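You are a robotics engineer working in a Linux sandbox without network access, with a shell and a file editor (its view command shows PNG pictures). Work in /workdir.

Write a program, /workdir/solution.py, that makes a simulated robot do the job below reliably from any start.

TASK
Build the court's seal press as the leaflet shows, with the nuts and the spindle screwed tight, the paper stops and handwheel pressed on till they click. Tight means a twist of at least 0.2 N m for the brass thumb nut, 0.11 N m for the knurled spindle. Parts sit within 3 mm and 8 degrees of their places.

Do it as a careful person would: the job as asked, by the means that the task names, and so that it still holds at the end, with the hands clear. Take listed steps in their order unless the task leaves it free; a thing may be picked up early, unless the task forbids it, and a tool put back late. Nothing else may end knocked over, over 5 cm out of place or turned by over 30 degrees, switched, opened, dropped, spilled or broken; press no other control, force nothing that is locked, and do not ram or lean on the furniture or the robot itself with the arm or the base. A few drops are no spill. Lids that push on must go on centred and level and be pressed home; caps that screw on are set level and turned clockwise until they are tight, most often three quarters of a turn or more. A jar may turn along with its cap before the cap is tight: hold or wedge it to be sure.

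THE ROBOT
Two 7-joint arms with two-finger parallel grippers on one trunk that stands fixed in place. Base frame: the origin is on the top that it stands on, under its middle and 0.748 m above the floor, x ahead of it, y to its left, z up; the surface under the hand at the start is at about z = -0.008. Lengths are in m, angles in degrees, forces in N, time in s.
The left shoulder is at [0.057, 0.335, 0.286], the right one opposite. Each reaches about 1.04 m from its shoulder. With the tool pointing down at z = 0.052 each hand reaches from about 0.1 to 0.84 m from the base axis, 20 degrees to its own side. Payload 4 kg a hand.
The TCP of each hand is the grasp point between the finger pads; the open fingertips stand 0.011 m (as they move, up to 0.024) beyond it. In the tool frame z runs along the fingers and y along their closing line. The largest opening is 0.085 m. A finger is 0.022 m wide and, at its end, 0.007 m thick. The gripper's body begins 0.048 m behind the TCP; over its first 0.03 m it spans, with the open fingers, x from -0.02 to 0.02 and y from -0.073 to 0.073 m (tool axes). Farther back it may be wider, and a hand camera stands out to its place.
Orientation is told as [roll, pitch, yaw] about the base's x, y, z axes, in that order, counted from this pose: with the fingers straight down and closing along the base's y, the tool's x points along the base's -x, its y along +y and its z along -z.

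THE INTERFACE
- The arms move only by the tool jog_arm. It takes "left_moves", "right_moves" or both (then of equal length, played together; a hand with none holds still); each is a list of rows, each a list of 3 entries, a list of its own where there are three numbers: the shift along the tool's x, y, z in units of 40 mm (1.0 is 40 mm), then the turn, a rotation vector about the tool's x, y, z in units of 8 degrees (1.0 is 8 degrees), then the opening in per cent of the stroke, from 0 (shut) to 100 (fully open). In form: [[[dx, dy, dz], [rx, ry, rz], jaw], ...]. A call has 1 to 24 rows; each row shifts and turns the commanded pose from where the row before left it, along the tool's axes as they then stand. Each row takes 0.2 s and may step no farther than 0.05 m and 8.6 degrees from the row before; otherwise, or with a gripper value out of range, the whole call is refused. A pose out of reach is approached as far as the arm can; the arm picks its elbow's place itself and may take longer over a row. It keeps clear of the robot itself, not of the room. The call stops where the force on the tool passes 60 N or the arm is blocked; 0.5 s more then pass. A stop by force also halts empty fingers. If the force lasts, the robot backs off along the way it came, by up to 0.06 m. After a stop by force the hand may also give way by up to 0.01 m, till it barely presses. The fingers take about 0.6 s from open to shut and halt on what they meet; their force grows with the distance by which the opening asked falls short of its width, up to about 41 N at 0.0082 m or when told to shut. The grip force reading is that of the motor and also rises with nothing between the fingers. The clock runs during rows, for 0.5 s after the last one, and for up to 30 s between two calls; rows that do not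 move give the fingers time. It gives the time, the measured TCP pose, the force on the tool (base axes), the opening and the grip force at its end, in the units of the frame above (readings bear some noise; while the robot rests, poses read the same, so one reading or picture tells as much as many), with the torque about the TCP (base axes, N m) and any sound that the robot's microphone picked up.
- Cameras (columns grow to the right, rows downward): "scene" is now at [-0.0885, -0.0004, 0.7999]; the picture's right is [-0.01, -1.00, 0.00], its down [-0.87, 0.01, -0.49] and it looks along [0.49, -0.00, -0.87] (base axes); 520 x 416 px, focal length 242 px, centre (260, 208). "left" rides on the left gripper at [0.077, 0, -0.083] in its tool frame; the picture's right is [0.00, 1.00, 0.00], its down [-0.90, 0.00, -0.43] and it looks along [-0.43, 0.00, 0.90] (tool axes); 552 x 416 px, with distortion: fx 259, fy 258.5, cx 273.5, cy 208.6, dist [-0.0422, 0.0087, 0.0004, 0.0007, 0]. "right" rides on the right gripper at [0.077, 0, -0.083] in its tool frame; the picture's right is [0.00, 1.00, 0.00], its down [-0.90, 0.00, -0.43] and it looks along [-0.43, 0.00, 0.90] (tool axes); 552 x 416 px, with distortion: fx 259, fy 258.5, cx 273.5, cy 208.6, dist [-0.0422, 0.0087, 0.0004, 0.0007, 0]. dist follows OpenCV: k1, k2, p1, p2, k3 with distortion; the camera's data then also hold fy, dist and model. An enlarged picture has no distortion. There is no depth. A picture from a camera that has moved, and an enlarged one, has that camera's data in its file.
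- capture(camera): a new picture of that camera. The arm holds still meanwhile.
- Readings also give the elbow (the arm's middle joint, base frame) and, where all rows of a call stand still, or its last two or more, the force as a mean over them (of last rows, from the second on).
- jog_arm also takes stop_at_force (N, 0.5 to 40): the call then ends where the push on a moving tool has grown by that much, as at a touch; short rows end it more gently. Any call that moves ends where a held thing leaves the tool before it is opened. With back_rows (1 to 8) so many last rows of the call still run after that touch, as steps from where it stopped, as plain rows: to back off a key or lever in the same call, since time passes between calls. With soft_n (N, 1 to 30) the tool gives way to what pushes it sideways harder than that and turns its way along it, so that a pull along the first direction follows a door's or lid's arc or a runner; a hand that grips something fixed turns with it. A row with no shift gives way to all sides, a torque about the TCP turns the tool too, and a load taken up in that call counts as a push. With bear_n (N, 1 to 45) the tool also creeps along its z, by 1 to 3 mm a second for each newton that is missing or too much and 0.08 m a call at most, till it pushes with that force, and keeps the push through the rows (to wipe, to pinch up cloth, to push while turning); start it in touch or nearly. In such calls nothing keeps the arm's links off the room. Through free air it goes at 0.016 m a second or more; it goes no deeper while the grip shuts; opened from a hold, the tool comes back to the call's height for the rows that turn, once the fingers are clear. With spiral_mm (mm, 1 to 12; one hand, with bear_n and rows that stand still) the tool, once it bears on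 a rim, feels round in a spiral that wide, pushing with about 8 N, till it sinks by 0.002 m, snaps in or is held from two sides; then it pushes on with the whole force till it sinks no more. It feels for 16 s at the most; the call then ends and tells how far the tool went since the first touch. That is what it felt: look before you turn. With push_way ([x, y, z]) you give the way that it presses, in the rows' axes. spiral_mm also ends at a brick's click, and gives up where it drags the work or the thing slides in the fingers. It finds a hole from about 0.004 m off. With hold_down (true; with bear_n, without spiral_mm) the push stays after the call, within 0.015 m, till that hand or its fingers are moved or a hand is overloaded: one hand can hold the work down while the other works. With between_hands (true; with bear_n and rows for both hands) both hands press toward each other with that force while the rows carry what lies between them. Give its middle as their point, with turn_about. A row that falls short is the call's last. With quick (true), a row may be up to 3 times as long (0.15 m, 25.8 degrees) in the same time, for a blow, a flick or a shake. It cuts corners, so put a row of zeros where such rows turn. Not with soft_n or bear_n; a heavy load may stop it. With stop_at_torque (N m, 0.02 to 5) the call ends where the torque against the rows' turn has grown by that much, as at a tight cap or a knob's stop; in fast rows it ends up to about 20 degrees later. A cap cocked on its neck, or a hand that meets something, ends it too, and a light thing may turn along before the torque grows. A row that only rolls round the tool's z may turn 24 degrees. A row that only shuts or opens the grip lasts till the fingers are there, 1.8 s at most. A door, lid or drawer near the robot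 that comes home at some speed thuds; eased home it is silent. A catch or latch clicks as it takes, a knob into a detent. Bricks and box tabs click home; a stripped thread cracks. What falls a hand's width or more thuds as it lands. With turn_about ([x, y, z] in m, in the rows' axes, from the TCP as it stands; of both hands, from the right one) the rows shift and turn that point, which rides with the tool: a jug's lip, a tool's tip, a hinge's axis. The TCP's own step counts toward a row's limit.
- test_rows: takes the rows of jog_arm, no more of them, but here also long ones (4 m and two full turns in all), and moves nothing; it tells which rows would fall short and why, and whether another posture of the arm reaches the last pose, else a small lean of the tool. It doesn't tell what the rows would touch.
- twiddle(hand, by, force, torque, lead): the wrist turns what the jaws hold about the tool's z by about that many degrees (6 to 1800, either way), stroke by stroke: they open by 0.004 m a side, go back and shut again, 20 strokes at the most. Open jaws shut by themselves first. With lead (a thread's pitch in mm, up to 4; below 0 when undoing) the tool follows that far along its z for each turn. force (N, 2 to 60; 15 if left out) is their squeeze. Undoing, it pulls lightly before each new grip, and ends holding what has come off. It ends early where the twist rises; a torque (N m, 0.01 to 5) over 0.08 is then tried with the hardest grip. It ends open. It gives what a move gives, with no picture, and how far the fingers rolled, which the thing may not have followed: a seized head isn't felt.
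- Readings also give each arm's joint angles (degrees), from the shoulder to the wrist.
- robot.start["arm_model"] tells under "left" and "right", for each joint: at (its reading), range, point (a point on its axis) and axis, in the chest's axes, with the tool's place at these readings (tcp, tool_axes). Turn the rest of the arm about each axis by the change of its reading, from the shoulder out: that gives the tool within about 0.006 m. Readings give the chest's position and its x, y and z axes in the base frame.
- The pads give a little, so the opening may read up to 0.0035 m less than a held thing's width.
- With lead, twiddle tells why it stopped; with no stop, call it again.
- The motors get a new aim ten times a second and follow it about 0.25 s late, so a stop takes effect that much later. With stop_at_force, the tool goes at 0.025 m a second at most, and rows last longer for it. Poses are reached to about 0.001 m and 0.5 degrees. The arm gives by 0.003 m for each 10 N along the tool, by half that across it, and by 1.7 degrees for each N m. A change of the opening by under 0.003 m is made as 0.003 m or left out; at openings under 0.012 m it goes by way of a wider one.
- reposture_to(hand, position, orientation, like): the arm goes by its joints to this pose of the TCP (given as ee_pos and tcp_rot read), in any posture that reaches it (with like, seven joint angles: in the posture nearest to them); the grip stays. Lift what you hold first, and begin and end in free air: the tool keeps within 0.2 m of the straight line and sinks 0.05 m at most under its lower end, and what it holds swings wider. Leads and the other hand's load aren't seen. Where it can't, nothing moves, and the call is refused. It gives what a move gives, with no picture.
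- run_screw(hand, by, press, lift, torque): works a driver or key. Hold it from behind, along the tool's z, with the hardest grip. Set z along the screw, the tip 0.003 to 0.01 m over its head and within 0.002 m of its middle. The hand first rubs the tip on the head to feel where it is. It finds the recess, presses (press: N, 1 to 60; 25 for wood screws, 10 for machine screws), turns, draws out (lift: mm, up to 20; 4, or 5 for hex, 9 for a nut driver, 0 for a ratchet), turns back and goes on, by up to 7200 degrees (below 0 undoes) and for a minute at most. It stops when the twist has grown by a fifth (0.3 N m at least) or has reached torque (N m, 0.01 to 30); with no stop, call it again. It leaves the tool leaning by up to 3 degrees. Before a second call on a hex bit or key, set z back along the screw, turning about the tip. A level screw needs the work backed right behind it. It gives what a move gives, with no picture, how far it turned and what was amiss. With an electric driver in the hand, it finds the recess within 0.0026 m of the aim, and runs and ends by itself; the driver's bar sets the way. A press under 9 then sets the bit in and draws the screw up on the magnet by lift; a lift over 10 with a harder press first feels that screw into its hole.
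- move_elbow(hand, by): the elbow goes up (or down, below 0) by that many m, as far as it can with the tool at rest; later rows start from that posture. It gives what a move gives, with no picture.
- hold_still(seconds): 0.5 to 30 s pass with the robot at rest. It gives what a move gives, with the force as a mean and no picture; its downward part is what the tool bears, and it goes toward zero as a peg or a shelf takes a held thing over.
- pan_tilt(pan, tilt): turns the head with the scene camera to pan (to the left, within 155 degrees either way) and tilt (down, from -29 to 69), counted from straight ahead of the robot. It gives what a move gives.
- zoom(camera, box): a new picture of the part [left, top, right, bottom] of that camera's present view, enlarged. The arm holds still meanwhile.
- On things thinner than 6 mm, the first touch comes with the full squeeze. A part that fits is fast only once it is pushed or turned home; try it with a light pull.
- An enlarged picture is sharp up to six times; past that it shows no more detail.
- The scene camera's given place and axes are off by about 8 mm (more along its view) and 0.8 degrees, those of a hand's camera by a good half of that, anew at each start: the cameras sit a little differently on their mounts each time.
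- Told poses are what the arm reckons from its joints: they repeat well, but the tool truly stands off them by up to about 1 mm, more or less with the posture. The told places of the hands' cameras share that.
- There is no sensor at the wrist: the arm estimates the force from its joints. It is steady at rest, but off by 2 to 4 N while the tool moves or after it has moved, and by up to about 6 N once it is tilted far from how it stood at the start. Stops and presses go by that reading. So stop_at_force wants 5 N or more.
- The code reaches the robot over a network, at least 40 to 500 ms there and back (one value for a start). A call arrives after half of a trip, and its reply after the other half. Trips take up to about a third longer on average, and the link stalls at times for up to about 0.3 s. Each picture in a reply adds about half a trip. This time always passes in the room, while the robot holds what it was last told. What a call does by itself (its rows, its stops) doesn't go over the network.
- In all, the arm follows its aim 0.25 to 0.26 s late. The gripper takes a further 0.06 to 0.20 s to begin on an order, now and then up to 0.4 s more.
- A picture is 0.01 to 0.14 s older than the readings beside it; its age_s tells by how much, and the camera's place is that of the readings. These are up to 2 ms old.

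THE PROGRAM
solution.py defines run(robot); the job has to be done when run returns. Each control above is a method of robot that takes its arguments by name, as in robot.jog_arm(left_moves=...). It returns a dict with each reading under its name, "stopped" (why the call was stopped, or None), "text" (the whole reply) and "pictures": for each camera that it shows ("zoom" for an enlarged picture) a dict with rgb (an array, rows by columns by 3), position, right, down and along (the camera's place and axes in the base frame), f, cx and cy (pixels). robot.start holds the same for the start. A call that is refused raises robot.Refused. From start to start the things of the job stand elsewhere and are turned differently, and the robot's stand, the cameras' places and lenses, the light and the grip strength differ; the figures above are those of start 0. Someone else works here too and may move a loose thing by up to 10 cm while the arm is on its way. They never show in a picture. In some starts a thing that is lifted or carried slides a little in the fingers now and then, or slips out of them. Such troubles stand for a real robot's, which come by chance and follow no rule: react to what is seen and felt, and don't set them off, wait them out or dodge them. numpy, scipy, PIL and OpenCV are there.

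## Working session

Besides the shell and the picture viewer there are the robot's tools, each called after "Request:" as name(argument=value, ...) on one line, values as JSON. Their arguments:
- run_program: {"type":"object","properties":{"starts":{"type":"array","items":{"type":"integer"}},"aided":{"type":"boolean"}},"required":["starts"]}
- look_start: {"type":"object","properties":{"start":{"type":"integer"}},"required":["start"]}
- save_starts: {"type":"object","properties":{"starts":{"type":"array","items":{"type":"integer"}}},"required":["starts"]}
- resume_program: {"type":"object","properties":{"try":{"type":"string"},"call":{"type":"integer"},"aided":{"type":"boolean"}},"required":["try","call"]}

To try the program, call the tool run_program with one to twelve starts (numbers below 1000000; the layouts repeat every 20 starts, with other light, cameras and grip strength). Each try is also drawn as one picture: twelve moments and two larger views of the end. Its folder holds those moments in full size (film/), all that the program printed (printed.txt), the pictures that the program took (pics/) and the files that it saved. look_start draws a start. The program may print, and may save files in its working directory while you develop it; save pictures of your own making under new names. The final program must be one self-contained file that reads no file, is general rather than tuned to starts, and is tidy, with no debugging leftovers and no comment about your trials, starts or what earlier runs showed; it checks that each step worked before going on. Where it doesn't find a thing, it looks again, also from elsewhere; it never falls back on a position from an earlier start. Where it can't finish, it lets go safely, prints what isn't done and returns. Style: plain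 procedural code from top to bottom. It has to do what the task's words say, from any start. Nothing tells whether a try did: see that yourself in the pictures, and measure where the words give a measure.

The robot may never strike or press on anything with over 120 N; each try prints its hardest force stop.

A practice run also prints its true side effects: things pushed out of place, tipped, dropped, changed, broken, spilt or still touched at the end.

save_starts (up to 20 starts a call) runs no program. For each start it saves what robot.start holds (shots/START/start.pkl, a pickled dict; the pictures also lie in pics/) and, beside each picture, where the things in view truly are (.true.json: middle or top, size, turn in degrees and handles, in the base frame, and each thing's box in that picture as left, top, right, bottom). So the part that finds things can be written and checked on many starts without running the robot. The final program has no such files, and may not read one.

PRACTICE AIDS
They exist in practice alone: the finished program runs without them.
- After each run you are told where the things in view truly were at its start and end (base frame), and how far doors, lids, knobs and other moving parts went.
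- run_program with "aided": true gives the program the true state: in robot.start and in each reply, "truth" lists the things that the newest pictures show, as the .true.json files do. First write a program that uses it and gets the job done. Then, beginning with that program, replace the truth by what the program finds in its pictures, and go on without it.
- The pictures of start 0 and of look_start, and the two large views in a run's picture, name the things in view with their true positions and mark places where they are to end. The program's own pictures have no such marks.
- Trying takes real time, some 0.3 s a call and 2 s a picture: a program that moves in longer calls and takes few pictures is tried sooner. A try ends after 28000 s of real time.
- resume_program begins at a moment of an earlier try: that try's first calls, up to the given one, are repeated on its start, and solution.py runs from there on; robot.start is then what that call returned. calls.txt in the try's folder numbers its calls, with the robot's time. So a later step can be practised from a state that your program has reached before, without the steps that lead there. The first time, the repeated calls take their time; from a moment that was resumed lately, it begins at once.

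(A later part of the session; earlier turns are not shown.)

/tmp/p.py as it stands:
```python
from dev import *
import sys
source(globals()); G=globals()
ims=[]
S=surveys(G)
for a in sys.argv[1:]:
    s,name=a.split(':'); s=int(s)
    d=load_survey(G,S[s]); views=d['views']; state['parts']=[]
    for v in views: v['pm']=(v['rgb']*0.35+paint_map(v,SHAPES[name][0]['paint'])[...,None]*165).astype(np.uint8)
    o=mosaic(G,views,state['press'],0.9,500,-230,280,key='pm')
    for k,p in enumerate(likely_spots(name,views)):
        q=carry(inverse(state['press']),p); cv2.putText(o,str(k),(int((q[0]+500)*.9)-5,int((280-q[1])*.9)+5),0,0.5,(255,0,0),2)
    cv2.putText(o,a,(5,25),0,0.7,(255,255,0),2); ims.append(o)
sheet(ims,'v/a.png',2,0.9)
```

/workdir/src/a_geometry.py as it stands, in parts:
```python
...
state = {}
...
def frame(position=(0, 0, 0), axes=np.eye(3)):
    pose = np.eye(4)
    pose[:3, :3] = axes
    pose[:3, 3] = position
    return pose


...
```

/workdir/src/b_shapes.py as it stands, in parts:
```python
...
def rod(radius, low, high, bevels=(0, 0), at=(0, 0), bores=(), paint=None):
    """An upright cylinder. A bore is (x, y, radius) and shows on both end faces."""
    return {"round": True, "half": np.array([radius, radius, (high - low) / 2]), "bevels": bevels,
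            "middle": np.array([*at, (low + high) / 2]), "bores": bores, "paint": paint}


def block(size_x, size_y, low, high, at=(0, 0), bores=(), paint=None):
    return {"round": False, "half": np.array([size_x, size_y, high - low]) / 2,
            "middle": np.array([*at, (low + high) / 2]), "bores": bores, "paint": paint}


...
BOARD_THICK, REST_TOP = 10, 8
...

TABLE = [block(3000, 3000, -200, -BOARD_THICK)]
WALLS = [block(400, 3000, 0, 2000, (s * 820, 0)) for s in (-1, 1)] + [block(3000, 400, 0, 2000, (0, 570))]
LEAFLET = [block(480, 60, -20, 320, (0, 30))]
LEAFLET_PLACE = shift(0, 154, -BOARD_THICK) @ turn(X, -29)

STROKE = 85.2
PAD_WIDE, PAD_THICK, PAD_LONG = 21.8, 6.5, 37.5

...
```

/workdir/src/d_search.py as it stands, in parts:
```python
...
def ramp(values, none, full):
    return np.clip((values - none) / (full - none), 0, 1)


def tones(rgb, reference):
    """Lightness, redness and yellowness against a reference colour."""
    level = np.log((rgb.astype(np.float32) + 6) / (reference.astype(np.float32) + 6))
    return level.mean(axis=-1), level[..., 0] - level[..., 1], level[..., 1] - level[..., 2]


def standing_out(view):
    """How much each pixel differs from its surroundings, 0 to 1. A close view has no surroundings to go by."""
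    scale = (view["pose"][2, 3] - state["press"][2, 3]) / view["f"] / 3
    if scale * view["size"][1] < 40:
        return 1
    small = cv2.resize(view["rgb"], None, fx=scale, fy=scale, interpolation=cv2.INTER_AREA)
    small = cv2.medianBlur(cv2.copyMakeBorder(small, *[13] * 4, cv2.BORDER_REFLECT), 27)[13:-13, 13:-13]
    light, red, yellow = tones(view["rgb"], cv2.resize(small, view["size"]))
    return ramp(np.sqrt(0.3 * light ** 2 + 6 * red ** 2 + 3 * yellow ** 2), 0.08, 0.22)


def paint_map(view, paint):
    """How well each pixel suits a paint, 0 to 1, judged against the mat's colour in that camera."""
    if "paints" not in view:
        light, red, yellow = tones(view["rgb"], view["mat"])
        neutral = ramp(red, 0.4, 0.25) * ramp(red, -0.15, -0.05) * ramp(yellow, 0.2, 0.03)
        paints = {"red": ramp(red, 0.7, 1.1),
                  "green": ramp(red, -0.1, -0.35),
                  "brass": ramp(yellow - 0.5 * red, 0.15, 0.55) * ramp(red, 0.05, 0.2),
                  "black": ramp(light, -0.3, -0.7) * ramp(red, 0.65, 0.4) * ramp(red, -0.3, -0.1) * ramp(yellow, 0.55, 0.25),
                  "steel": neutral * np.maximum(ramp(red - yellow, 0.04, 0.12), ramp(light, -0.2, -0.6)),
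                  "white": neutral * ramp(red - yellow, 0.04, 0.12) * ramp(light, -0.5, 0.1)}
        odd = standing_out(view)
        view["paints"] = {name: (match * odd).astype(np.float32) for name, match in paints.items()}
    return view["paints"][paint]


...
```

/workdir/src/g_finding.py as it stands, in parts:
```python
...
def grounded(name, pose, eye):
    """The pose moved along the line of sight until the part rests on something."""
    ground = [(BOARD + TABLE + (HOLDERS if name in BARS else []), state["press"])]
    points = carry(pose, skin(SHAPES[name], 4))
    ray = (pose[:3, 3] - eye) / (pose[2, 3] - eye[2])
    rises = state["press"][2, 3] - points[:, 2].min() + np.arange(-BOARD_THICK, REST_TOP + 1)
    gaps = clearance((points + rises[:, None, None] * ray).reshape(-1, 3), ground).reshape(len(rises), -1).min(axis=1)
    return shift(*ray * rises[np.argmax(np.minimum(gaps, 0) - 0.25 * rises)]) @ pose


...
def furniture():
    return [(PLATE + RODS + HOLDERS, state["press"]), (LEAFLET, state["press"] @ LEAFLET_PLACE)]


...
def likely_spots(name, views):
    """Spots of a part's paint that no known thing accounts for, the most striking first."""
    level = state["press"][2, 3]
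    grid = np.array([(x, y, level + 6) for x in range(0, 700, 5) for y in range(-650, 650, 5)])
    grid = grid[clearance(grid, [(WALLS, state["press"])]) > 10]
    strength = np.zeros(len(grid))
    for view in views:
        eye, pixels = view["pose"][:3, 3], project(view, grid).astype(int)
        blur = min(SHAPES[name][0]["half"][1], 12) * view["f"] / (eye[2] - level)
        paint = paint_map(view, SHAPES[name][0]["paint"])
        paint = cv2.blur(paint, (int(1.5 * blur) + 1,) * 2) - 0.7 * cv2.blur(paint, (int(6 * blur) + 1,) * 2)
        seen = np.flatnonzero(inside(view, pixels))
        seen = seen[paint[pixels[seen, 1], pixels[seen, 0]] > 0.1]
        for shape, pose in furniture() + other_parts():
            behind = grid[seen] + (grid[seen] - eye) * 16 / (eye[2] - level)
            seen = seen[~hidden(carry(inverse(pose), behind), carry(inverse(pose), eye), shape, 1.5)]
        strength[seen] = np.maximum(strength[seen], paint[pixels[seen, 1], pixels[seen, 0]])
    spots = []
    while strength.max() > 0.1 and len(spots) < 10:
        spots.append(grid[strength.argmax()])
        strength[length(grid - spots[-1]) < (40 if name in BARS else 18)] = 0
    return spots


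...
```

View /workdir/v/a.png

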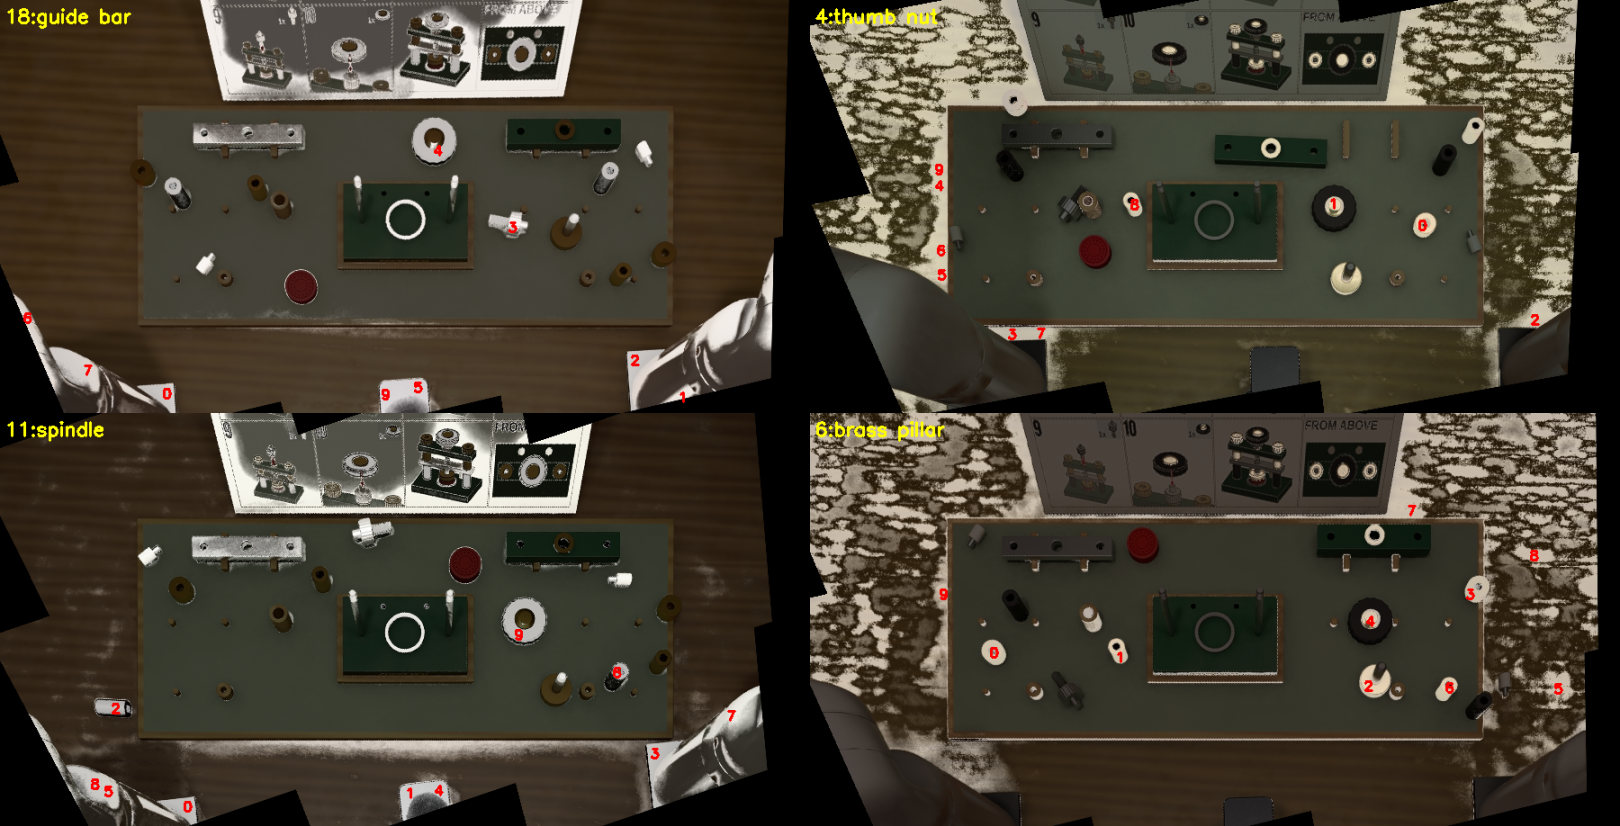

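```bash
cd /workdir && python - <<'E'
s=open('src/d_search.py').read()
s=s.replace('''def tones(rgb, reference):
    """Lightness, redness and yellowness against a reference colour."""
    level = np.log((rgb.astype(np.float32) + 6) / (reference.astype(np.float32) + 6))''','''def tones(rgb, reference, haze):
    """Lightness, redness and yellowness against a reference colour; haze mutes what happens in the dark."""
    level = np.log((rgb.astype(np.float32) + haze) / (reference.astype(np.float32) + haze))''')
s=s.replace('''[13:-13, 13:-13]
    light, red, yellow = tones(view["rgb"], cv2.resize(small, view["size"]))
    return ramp(np.sqrt(0.3 * light ** 2 + 6 * red ** 2 + 3 * yellow ** 2), 0.08, 0.22)
''','''
    differences = []
    for x, y in ((13, 13), (7, 7), (7, 19), (19, 7), (19, 19)):
        light, red, yellow = tones(view["rgb"], cv2.resize(small[y:y - 26, x:x - 26], view["size"]), 80)
        differences.append(np.sqrt(light ** 2 + 12 * red ** 2 + 6 * yellow ** 2))
    return ramp(np.min(differences, axis=0), 0.08, 0.2)
''')
s=s.replace('tones(view["rgb"], view["mat"])','tones(view["rgb"], view["mat"], 6)')
open('src/d_search.py','w').write(s)
s=open('src/b_shapes.py').read()
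s=s.replace('''TABLE = [block(3000, 3000, -200, -BOARD_THICK)]
''','''GROUND = [block(660, 270, -200, 0, (0, 15)), block(3000, 3000, -200, -BOARD_THICK)]
''')
s=s.replace('''
STROKE = 85.2''','''
# The robot's own mast and arm stands, in the base frame.
STANDS = [block(130, 70, -30, 20), block(60, 60, 20, 800)]
for side in (-1, 1):
    STANDS += [block(120, 120, -30, 10, (60, side * 330)), rod(50, 10, 200, at=(60, side * 330)),
               rod(75, 200, 360, at=(60, side * 330))]

STROKE = 85.2''')
open('src/b_shapes.py','w').write(s)
s=open('src/g_finding.py').read()
s=s.replace('BOARD + TABLE +','GROUND +').replace('0.25 * rises','0.15 * rises')
s=s.replace('''(LEAFLET, state["press"] @ LEAFLET_PLACE)]''','''(LEAFLET, state["press"] @ LEAFLET_PLACE), (STANDS, frame())]''')
s=s.replace('len(spots) < 10','len(spots) < 16')
open('src/g_finding.py','w').write(s)
E
python /tmp/p.py "18:guide bar" "4:thumb nut" "15:thumb nut" "10:brass pillar"; time timeout 550 python exp/det.py
```

```text
['paper stop', 'counter die', 'seal die', 'black pillar', 'guide bar', 'brass pillar', 'bridge', 'thumb nut', 'spindle', 'handwheel']
 0  17s 58 47 [ 0]| LOST [ 0]| 18(e448,t112) [18]| 58 LOST [ 8]| 35 [ 5]| LOST LOST [ 8]| LOST [ 0]| 41(e5,t1) 17(e122,t70) [ 8]| LOST [ 0]| 15(e205,t69) [ 0]| 
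 1  13s 37 34 [ 0]| 60 [ 0]| LOST [ 0]| 70 68 [12]| 33 [12]| 65 LOST [ 0]| 57 [ 0]| 58 LOST [ 0]| 40 [ 0]| 15(e183,t71) [ 4]| 
 2  19s 49 LOST [ 0]| LOST [ 0]| 17(e232,t108) [16]| 59 LOST [ 8]| LOST [ 8]| 60 LOST [12]| 58 [ 0]| 59 LOST [14]| LOST [ 0]| 68 [16]| 
 3  18s 39 LOST [ 0]| LOST [ 0]| LOST [14]| 71 65 [14]| 36 [10]| 71 62 [ 7]| LOST [ 0]| 62 62 [ 0]| LOST [ 8]| 19(e450,t73) [15]| 
 4  18s 40 38 [ 9]| 63 [ 0]| 26(e521,t64) [19]| 54 LOST [12]| 44 [ 8]| 59 22(e193,t69) [18]| LOST [ 0]| 42 35(e280,t90) [32]| 44 [ 9]| LOST [ 0]| 
 5  14s 46 40 [ 0]| LOST [ 0]| LOST [ 6]| 71 64 [ 7]| 18(e9,t0) [10]| LOST LOST [13]| LOST [ 0]| 64 64 [10]| LOST [ 0]| 16(e124,t71) [ 0]| 
 6  13s 52 42 [ 2]| LOST [ 0]| 15(e135,t108) [14]| 70 66 [ 6]| 39 [ 9]| 66 62 [16]| LOST [ 0]| 61 60 [13]| 46 [ 0]| 16(e169,t70) [ 3]| 
 7  11s 43 LOST [ 0]| LOST [ 0]| 16(e248,t71) [15]| 71 58 [ 8]| 39 [ 0]| LOST LOST [14]| LOST [ 0]| 63 60 [14]| LOST [ 0]| 16(e169,t68) [ 8]| 
 8  13s 41 38 [ 2]| 61 [ 0]| 68 [19]| 71 62 [17]| 31 [ 8]| 62 LOST [11]| 63 [ 0]| 67 66 [10]| 38 [ 6]| 19(e211,t70) [13]| 
 9  15s 60(e3,t0) 51 [ 0]| LOST [ 0]| 64(e3,t0) [18]| 64(e3,t0) 57(e3,t0) [11]| LOST [ 6]| 49(e3,t0) LOST [ 8]| LOST [ 0]| 59(e3,t0) LOST [14]| 17(e244,t26) [ 0]| 15(e402,t69) [ 8]| 
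10  14s 53 42 [ 0]| 68 [ 8]| 71 [14]| LOST LOST [12]| LOST [12]| 56 LOST [14]| 61 [ 0]| 59 LOST [11]| LOST [13]| 69 [14]| 
11  15s 48 46 [ 0]| LOST [ 0]| 60 [ 0]| 77 62 [11]| 40 [ 7]| 60 32(e68,t90) [14]| 60 [ 0]| 60 59 [ 0]| 16(e366,t25) [ 8]| 21(e220,t71) [10]| 
12  15s 54(e3,t0) 45 [ 0]| 70 [ 8]| 73 [12]| 77 LOST [11]| LOST [ 9]| 64 LOST [13]| 58 [ 0]| 66 41(e6,t0) [ 6]| LOST [13]| 16(e315,t71) [15]| 
13  18s 55 47 [ 0]| LOST [ 8]| 72 [13]| 72 66 [ 9]| LOST [10]| 59 LOST [11]| 61 [ 0]| 62 59 [ 0]| LOST [ 8]| 68 [ 9]| 
14  18s 53 46 [ 0]| LOST [ 0]| 66 [21]| 75 53 [ 8]| 24 [ 9]| 59 21(e230,t90) [14]| 59 [ 0]| 58 48 [14]| LOST [14]| 18(e325,t69) [11]| 
15  12s 55 45 [ 0]| LOST [ 0]| 23(e116,t69) [13]| 73 60 [ 9]| LOST [12]| 58 17(e215,t90) [16]| LOST [ 0]| 47 LOST [15]| LOST [ 0]| LOST [ 0]| 
16  14s LOST LOST [ 0]| LOST [ 7]| 50 [16]| 67 LOST [14]| 22(e342,t0) [ 8]| 55(e3,t0) LOST [ 9]| 57 [ 0]| 57 56 [ 0]| LOST [ 6]| 26(e328,t72) [ 9]| 
17  14s 40 LOST [10]| 56 [ 0]| 62 [10]| 70 LOST [ 7]| 35 [27]| 55 LOST [15]| LOST [ 0]| 49 30(e190,t49) [12]| 42 [10]| LOST [15]| 
18  12s 42 41 [ 2]| 58 [ 0]| LOST [12]| 70 LOST [ 9]| 24 [ 7]| 61 57 [20]| LOST [ 0]| 60 59 [25]| LOST [ 0]| LOST [ 8]| 
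19  16s 47 LOST [ 0]| LOST [ 0]| 18(e408,t110) [18]| 62 LOST [ 8]| LOST [ 8]| 62 LOST [10]| 60 [ 0]| 58 49 [12]| LOST [ 9]| 69 [16]| 
real	2m40.877s
user	5m14.667s
sys	0m0.539s
```

View /workdir/v/a.png

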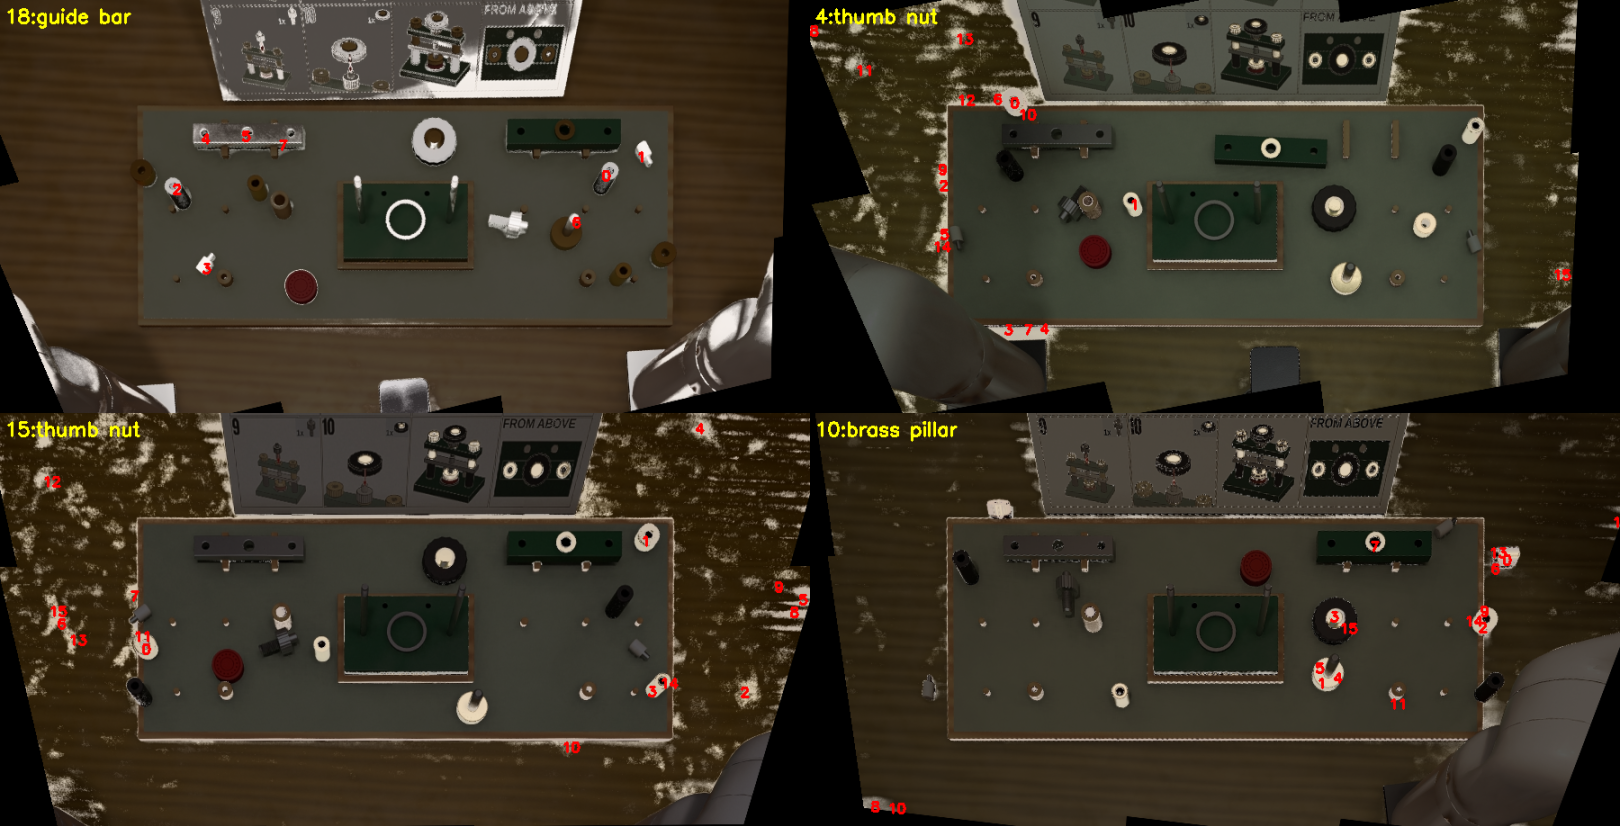

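```bash
cd /workdir && sed -i 's/block(60, 60, 20, 800)/block(60, 60, 20, 300)/' src/b_shapes.py && time timeout 550 python exp/det.py
```

```text
['paper stop', 'counter die', 'seal die', 'black pillar', 'guide bar', 'brass pillar', 'bridge', 'thumb nut', 'spindle', 'handwheel']
 0  20s 58 47 [11]| 66 [ 0]| 71 [21]| 68 58 [ 8]| 35 [12]| 62 59 [11]| 57(e3,t0) [ 0]| 62 41(e5,t1) [27]| 33 [ 8]| 69 [ 0]| 
 1  20s 37 34 [ 7]| 60 [ 0]| 62 [15]| 70 68 [11]| 33 [26]| 65 59 [45]| 57 [ 0]| 58 41(e4,t68) [ 0]| 40 [ 9]| 69 [ 0]| 
 2  19s 49 38 [ 0]| 60 [ 9]| 62 [17]| 67 59 [17]| 43 [24]| 59 38 [30]| 58 [ 0]| 60 59 [30]| 40 [10]| 68 [ 6]| 
 3  20s 41 39 [ 7]| 63 [ 0]| 60 [14]| 71 65 [16]| 36 [11]| 71 62 [ 0]| 59 [ 0]| 62 62 [ 0]| 37 [ 8]| 66 [19]| 
 4  21s 40 38 [ 9]| 63 [ 0]| 56 [26]| 74 54 [15]| 44 [10]| 59 57 [25]| 58 [ 0]| 63 42 [35]| 44 [ 9]| 65 [ 0]| 
 5  20s 46 40 [ 2]| 65 [ 9]| 64 [17]| 71 64 [ 0]| 33 [24]| 61 59 [ 0]| 62 [ 0]| 64 64 [ 0]| 42 [ 0]| 70 [ 0]| 
 6  17s 52 42 [ 2]| 62 [ 0]| 68 [14]| 70 66 [ 6]| 39 [ 9]| 66 62 [16]| 59 [ 0]| 61 60 [13]| 46 [10]| 68 [15]| 
 7  17s 43 41 [15]| 68 [ 0]| 69 [12]| 71 58 [ 8]| 39 [25]| 63 62 [30]| 62 [ 0]| 63 60 [28]| 41 [ 9]| 67 [ 8]| 
 8  16s 41 38 [ 2]| 61 [ 0]| 68 [14]| 71 62 [19]| 31 [11]| 62 57 [35]| 63 [ 0]| 67 66 [27]| 38 [11]| 70 [19]| 
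 9  23s 60(e3,t0) 51 [13]| 59(e3,t0) [ 0]| 64(e3,t0) [17]| 64(e3,t0) 57(e3,t0) [11]| 35(e3,t0) [16]| 56 49(e3,t0) [ 0]| 66(e4,t0) [ 0]| 59(e3,t0) 59 [14]| 37(e3,t0) [17]| 59 [15]| 
10  18s 53 42 [13]| 68 [ 8]| 71 [14]| 72 15(e121,t90) [ 4]| 30 [12]| 57 56 [ 7]| 61 [ 0]| 59 45(e4,t1) [11]| LOST [13]| 69 [ 5]| 
11  18s 48 46 [ 6]| 69 [ 0]| 60 [14]| 77 62 [14]| 40 [20]| 62 60 [32]| 60 [ 0]| 60 59 [25]| 48 [ 8]| 65 [21]| 
12  20s 54(e3,t0) 45 [ 0]| 70 [ 8]| 73 [12]| 77 46(e7,t22) [11]| 30(e3,t0) [19]| 64 63 [ 5]| 58 [ 0]| 66 41(e6,t0) [ 6]| 50 [13]| 68 [ 8]| 
13  19s 55 47 [ 0]| 69 [ 8]| 72 [13]| 72 66 [ 8]| 45 [11]| 62 59 [22]| 61 [ 0]| 62 59 [ 0]| 50 [ 9]| 68 [ 9]| 
14  19s 53 46 [12]| 64 [ 0]| 66 [21]| 75 53 [14]| 26(e307,t0) [13]| 59 53 [21]| 59 [ 0]| 58 48 [21]| 42 [13]| 65 [11]| 
15  16s 55 45 [14]| 57 [ 0]| 68 [23]| 73 60 [11]| 45 [23]| 62 58 [18]| 61 [ 0]| 58 47 [21]| 45 [11]| 65 [ 0]| 
16  17s 39 LOST [ 0]| 57 [ 7]| 50 [14]| 71 67 [22]| 34 [25]| 55(e3,t0) 53 [29]| 57 [ 0]| 57 56 [25]| 30 [11]| 66 [26]| 
17  16s 41 40 [10]| 56 [ 0]| 62 [10]| 70 58 [ 7]| 35 [28]| 55 55 [15]| 62(e3,t0) [ 0]| 58 49 [12]| 42 [17]| 70 [10]| 
18  17s 42 41 [11]| 58 [ 0]| 61 [12]| 73 70 [ 9]| 24 [21]| 61 57 [20]| 57 [ 0]| 60 59 [25]| 38 [ 8]| 66 [ 0]| 
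19  21s 47 46 [10]| 66 [ 0]| 68 [18]| 66 62 [ 7]| 45 [25]| 62 59 [31]| 60 [ 0]| 58 49 [27]| 45 [12]| 69 [16]| 
real	3m20.203s
user	6m31.001s
sys	0m0.414s
```

```bash
cd /workdir && ls && wc -l src/*.py exp/*.py dev.py && cat src/a_geometry.py src/b_shapes.py
```

```text
dev.py
exp
mont.py
pics
runs
shots
solution.py
src
start0
v
   97 src/a_geometry.py
  106 src/b_shapes.py
  162 src/c_edges.py
  114 src/d_search.py
  130 src/e_motion.py
  159 src/f_cameras.py
  118 src/g_finding.py
   30 exp/cal1.py
   30 exp/cal2.py
   13 exp/cal3.py
   21 exp/cal4.py
   22 exp/cal5.py
   30 exp/det.py
   22 exp/e2.py
   34 exp/e3.py
   33 exp/e4.py
   22 exp/e5.py
   20 exp/e6.py
   12 exp/e7.py
   17 exp/e8.py
   30 exp/harness.py
   50 exp/lib0.py
   95 dev.py
 1367 total
"""Builds the seal press that the leaflet shows. Lengths are in mm, angles in degrees."""

import cv2
import numpy as np
from scipy.optimize import least_squares
from scipy.spatial.transform import Rotation

HANDS = ("left", "right")
SIDE = {"left": 1, "right": -1}
OTHER = {"left": "right", "right": "left"}
X, Y, Z = np.eye(3)

state = {}


class Failed(Exception):
    """A step did not work out."""


# ---------------------------------------------------------------- poses

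def frame(position=(0, 0, 0), axes=np.eye(3)):
    pose = np.eye(4)
    pose[:3, :3] = axes
    pose[:3, 3] = position
    return pose


def shift(x=0, y=0, z=0):
    return frame((x, y, z))


def spin(vector):
    """Rotation matrix of a rotation vector in degrees."""
    return Rotation.from_rotvec(vector, degrees=True).as_matrix()


def turn(axis, angle):
    return frame(axes=spin(axis * angle))


def turn_vector(axes):
    return Rotation.from_matrix(axes).as_rotvec(degrees=True)


def inverse(pose):
    return frame(-pose[:3, :3].T @ pose[:3, 3], pose[:3, :3].T)


def carry(pose, points):
    return np.asarray(points) @ pose[:3, :3].T + pose[:3, 3]


def nudged(pose, change):
    """The pose shifted, and turned about its own origin, along the outer axes."""
    return frame(pose[:3, 3] + change[:3], spin(change[3:]) @ pose[:3, :3])


def difference(pose, other):
    """The change that nudges other onto pose."""
    return np.r_[pose[:3, 3] - other[:3, 3], turn_vector(pose[:3, :3] @ other[:3, :3].T)]


def length(vectors):
    return np.linalg.norm(vectors, axis=-1)


def unit(vectors):
    return vectors / np.maximum(length(vectors), 1e-9)[..., None]


def wrapped(angle):
    return (angle + 180) % 360 - 180


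def heading(vector):
    return np.degrees(np.arctan2(vector[1], vector[0]))


def angle_between(a, b):
    return np.degrees(np.arccos(np.clip(a @ b, -1, 1)))


def lean(pose):
    return angle_between(pose[:3, 2], Z)


def leaning(azimuth, tilt):
    """Axes whose z leans by tilt towards azimuth."""
    return spin(Z * azimuth) @ spin(Y * tilt)


def downward(azimuth, tilt=0):
    """Tool axes with the fingers down and the camera towards azimuth; tilt lifts the camera."""
    return spin(Z * azimuth) @ spin(X * 180) @ spin(Y * tilt)


# ---------------------------------------------------------------- shapes

def rod(radius, low, high, bevels=(0, 0), at=(0, 0), bores=(), paint=None):
    """An upright cylinder. A bore is (x, y, radius) and shows on both end faces."""
    return {"round": True, "half": np.array([radius, radius, (high - low) / 2]), "bevels": bevels,
            "middle": np.array([*at, (low + high) / 2]), "bores": bores, "paint": paint}


def block(size_x, size_y, low, high, at=(0, 0), bores=(), paint=None):
    return {"round": False, "half": np.array([size_x, size_y, high - low]) / 2,
            "middle": np.array([*at, (low + high) / 2]), "bores": bores, "paint": paint}


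def tube(radius, inner, low, high, bevel=0.6, at=(0, 0), paint=None):
    return rod(radius, low, high, (bevel, bevel), at, [(0, 0, inner)], paint)


ROD_X, ROD_TOP, PLATE_TOP = 52, 106.4, 16
HOLE_X, HOLE_Y = 26, 33
BOARD_THICK, REST_TOP = 10, 8

# Each part stands along its z as it does in the press; the origin is the middle of its main body.
SHAPES = {
    "paper stop": [rod(6.5, -9, 9, (0, 1.1), paint="white"), rod(3, -19, -9, (0.9, 0))],
    "counter die": [rod(19, -6, 6, (1, 1), paint="red")],
    "seal die": [rod(19, -4.5, 4.5, (0.6, 0.6), paint="brass"), rod(6, 4.5, 40.5, (0, 2.5))],
    "black pillar": [tube(9.9, 5, -18, 18, paint="black")],
    "guide bar": [block(131.9, 23.7, -4, 4, bores=[(-ROD_X, 0, 4.7), (0, 0, 6.7), (ROD_X, 0, 4.7)], paint="steel")],
    "brass pillar": [tube(9.9, 5, -12, 12, paint="brass")],
    "bridge": [block(135.2, 29.3, -7, 7, bores=[(-ROD_X, 0, 4.6), (ROD_X, 0, 4.6)], paint="green"),
               tube(12.1, 6.2, 7, 8, 0, paint="brass")],
    "thumb nut": [tube(13, 5, -7, 7, paint="brass")],
    "spindle": [rod(13, -7, 7, (0.6, 0.6), paint="steel"), rod(5.5, -31, -7, (1, 0), paint="steel"),
                rod(5, 7, 17, (0, 1))],
    "handwheel": [rod(26.7, -6, 6, (1.2, 1.5), paint="black"), rod(12, 6, 10, (0, 4), paint="brass")],
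}

# The press and its board, from the middle of the base's underside: x to the right, y to the leaflet.
PLATE = [block(149.35, 89.75, 0, PLATE_TOP, bores=[(s * HOLE_X, HOLE_Y, 3.23) for s in (-1, 1)], paint="green"),
         tube(23.66, 19.9, PLATE_TOP, 20.4, 0), block(167, 106.9, 0, 6.6)]
RODS = [rod(3.9, PLATE_TOP, ROD_TOP, (0, 0.9), (s * ROD_X, 0)) for s in (-1, 1)]
BOARD = [block(658.4, 268.5, -BOARD_THICK, 0, (0, 15))]
MAT = [block(644, 254, 0, 0.2, (0, 15))]
HOLDERS = [tube(11, 6.3, 0, 25, 0, (-150, 20)), rod(4.6, 0, 6, at=(145, 20))]
for side in (-1, 1):
    HOLDERS += [rod(3.8, 0, 7, at=(side * x, y)) for x, y in ((220, 20), (285, 20), (280, -65))]
    HOLDERS += [block(8, 42, 0, REST_TOP, (side * x, 105)) for x in (160, 220)]
    HOLDERS += [tube(9, 3.3, 0, 10, 0, (side * 221 + 1, -65))]

GROUND = [block(660, 270, -200, 0, (0, 15)), block(3000, 3000, -200, -BOARD_THICK)]
WALLS = [block(400, 3000, 0, 2000, (s * 820, 0)) for s in (-1, 1)] + [block(3000, 400, 0, 2000, (0, 570))]
LEAFLET = [block(480, 60, -20, 320, (0, 30))]
LEAFLET_PLACE = shift(0, 154, -BOARD_THICK) @ turn(X, -29)

# The robot's own mast and arm stands, in the base frame.
STANDS = [block(130, 70, -30, 20), block(60, 60, 20, 300)]
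for side in (-1, 1):
    STANDS += [block(120, 120, -30, 10, (60, side * 330)), rod(50, 10, 200, at=(60, side * 330)),
               rod(75, 200, 360, at=(60, side * 330))]

STROKE = 85.2
PAD_WIDE, PAD_THICK, PAD_LONG = 21.8, 6.5, 37.5


def tip_reach(opening):
    """How far the fingertips stand beyond the TCP; they swing on links."""
    return np.sqrt(57.15 ** 2 - (opening / 2 - 5.5) ** 2) - 32.65


def pads(opening):
    """Both finger pads as the hand's camera sees them: a shape and its pose in the tool's frame."""
    shape = []
    for low in (opening / 2, -opening / 2 - PAD_THICK):
        shape.append(block(PAD_WIDE, PAD_LONG - 5, low, low + PAD_THICK, (0, (PAD_LONG + 5) / 2)))
        shape += [rod(5, low, low + PAD_THICK, at=(s * (PAD_WIDE / 2 - 5), 5)) for s in (-1, 1)]
    return shape, frame(Z * tip_reach(opening), spin(X * -90))


def skin(shape, spacing):
    """Points all over a shape's surface."""
    points = []
    for solid in shape:
        half = solid["half"]
        grid = np.stack(np.meshgrid(*(np.linspace(-1, 1, int(2 * h / spacing) + 2) for h in half)), -1).reshape(-1, 3)
        grid = grid[np.abs(grid).max(axis=1) == 1]
        if solid["round"]:
            grid[:, :2] = unit(grid[:, :2]) * np.abs(grid[:, :2]).max(axis=1, keepdims=True)
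        points.append(solid["middle"] + grid * half)
    return np.concatenate(points)


def clearance(points, things, enough=20.0):
    """Each point's distance from the nearest of the things, which are shapes with poses; below 0 inside."""
    nearest = np.full(len(points), enough)
    for shape, pose in things:
        local = carry(inverse(pose), points)
        low, high = local.min(axis=0) - enough, local.max(axis=0) + enough
        for solid in shape:
            if np.all(solid["middle"] + solid["half"] > low) and np.all(solid["middle"] - solid["half"] < high):
                x, y, z = np.abs(local - solid["middle"]).T
                beyond = np.array([np.hypot(x, y), 0 * y, z] if solid["round"] else [x, y, z]) - solid["half"][:, None]
                outside = np.sqrt(np.sum(np.maximum(beyond, 0) ** 2, axis=0))
                nearest = np.minimum(nearest, outside + np.minimum(beyond.max(axis=0), 0))
    return nearest
```

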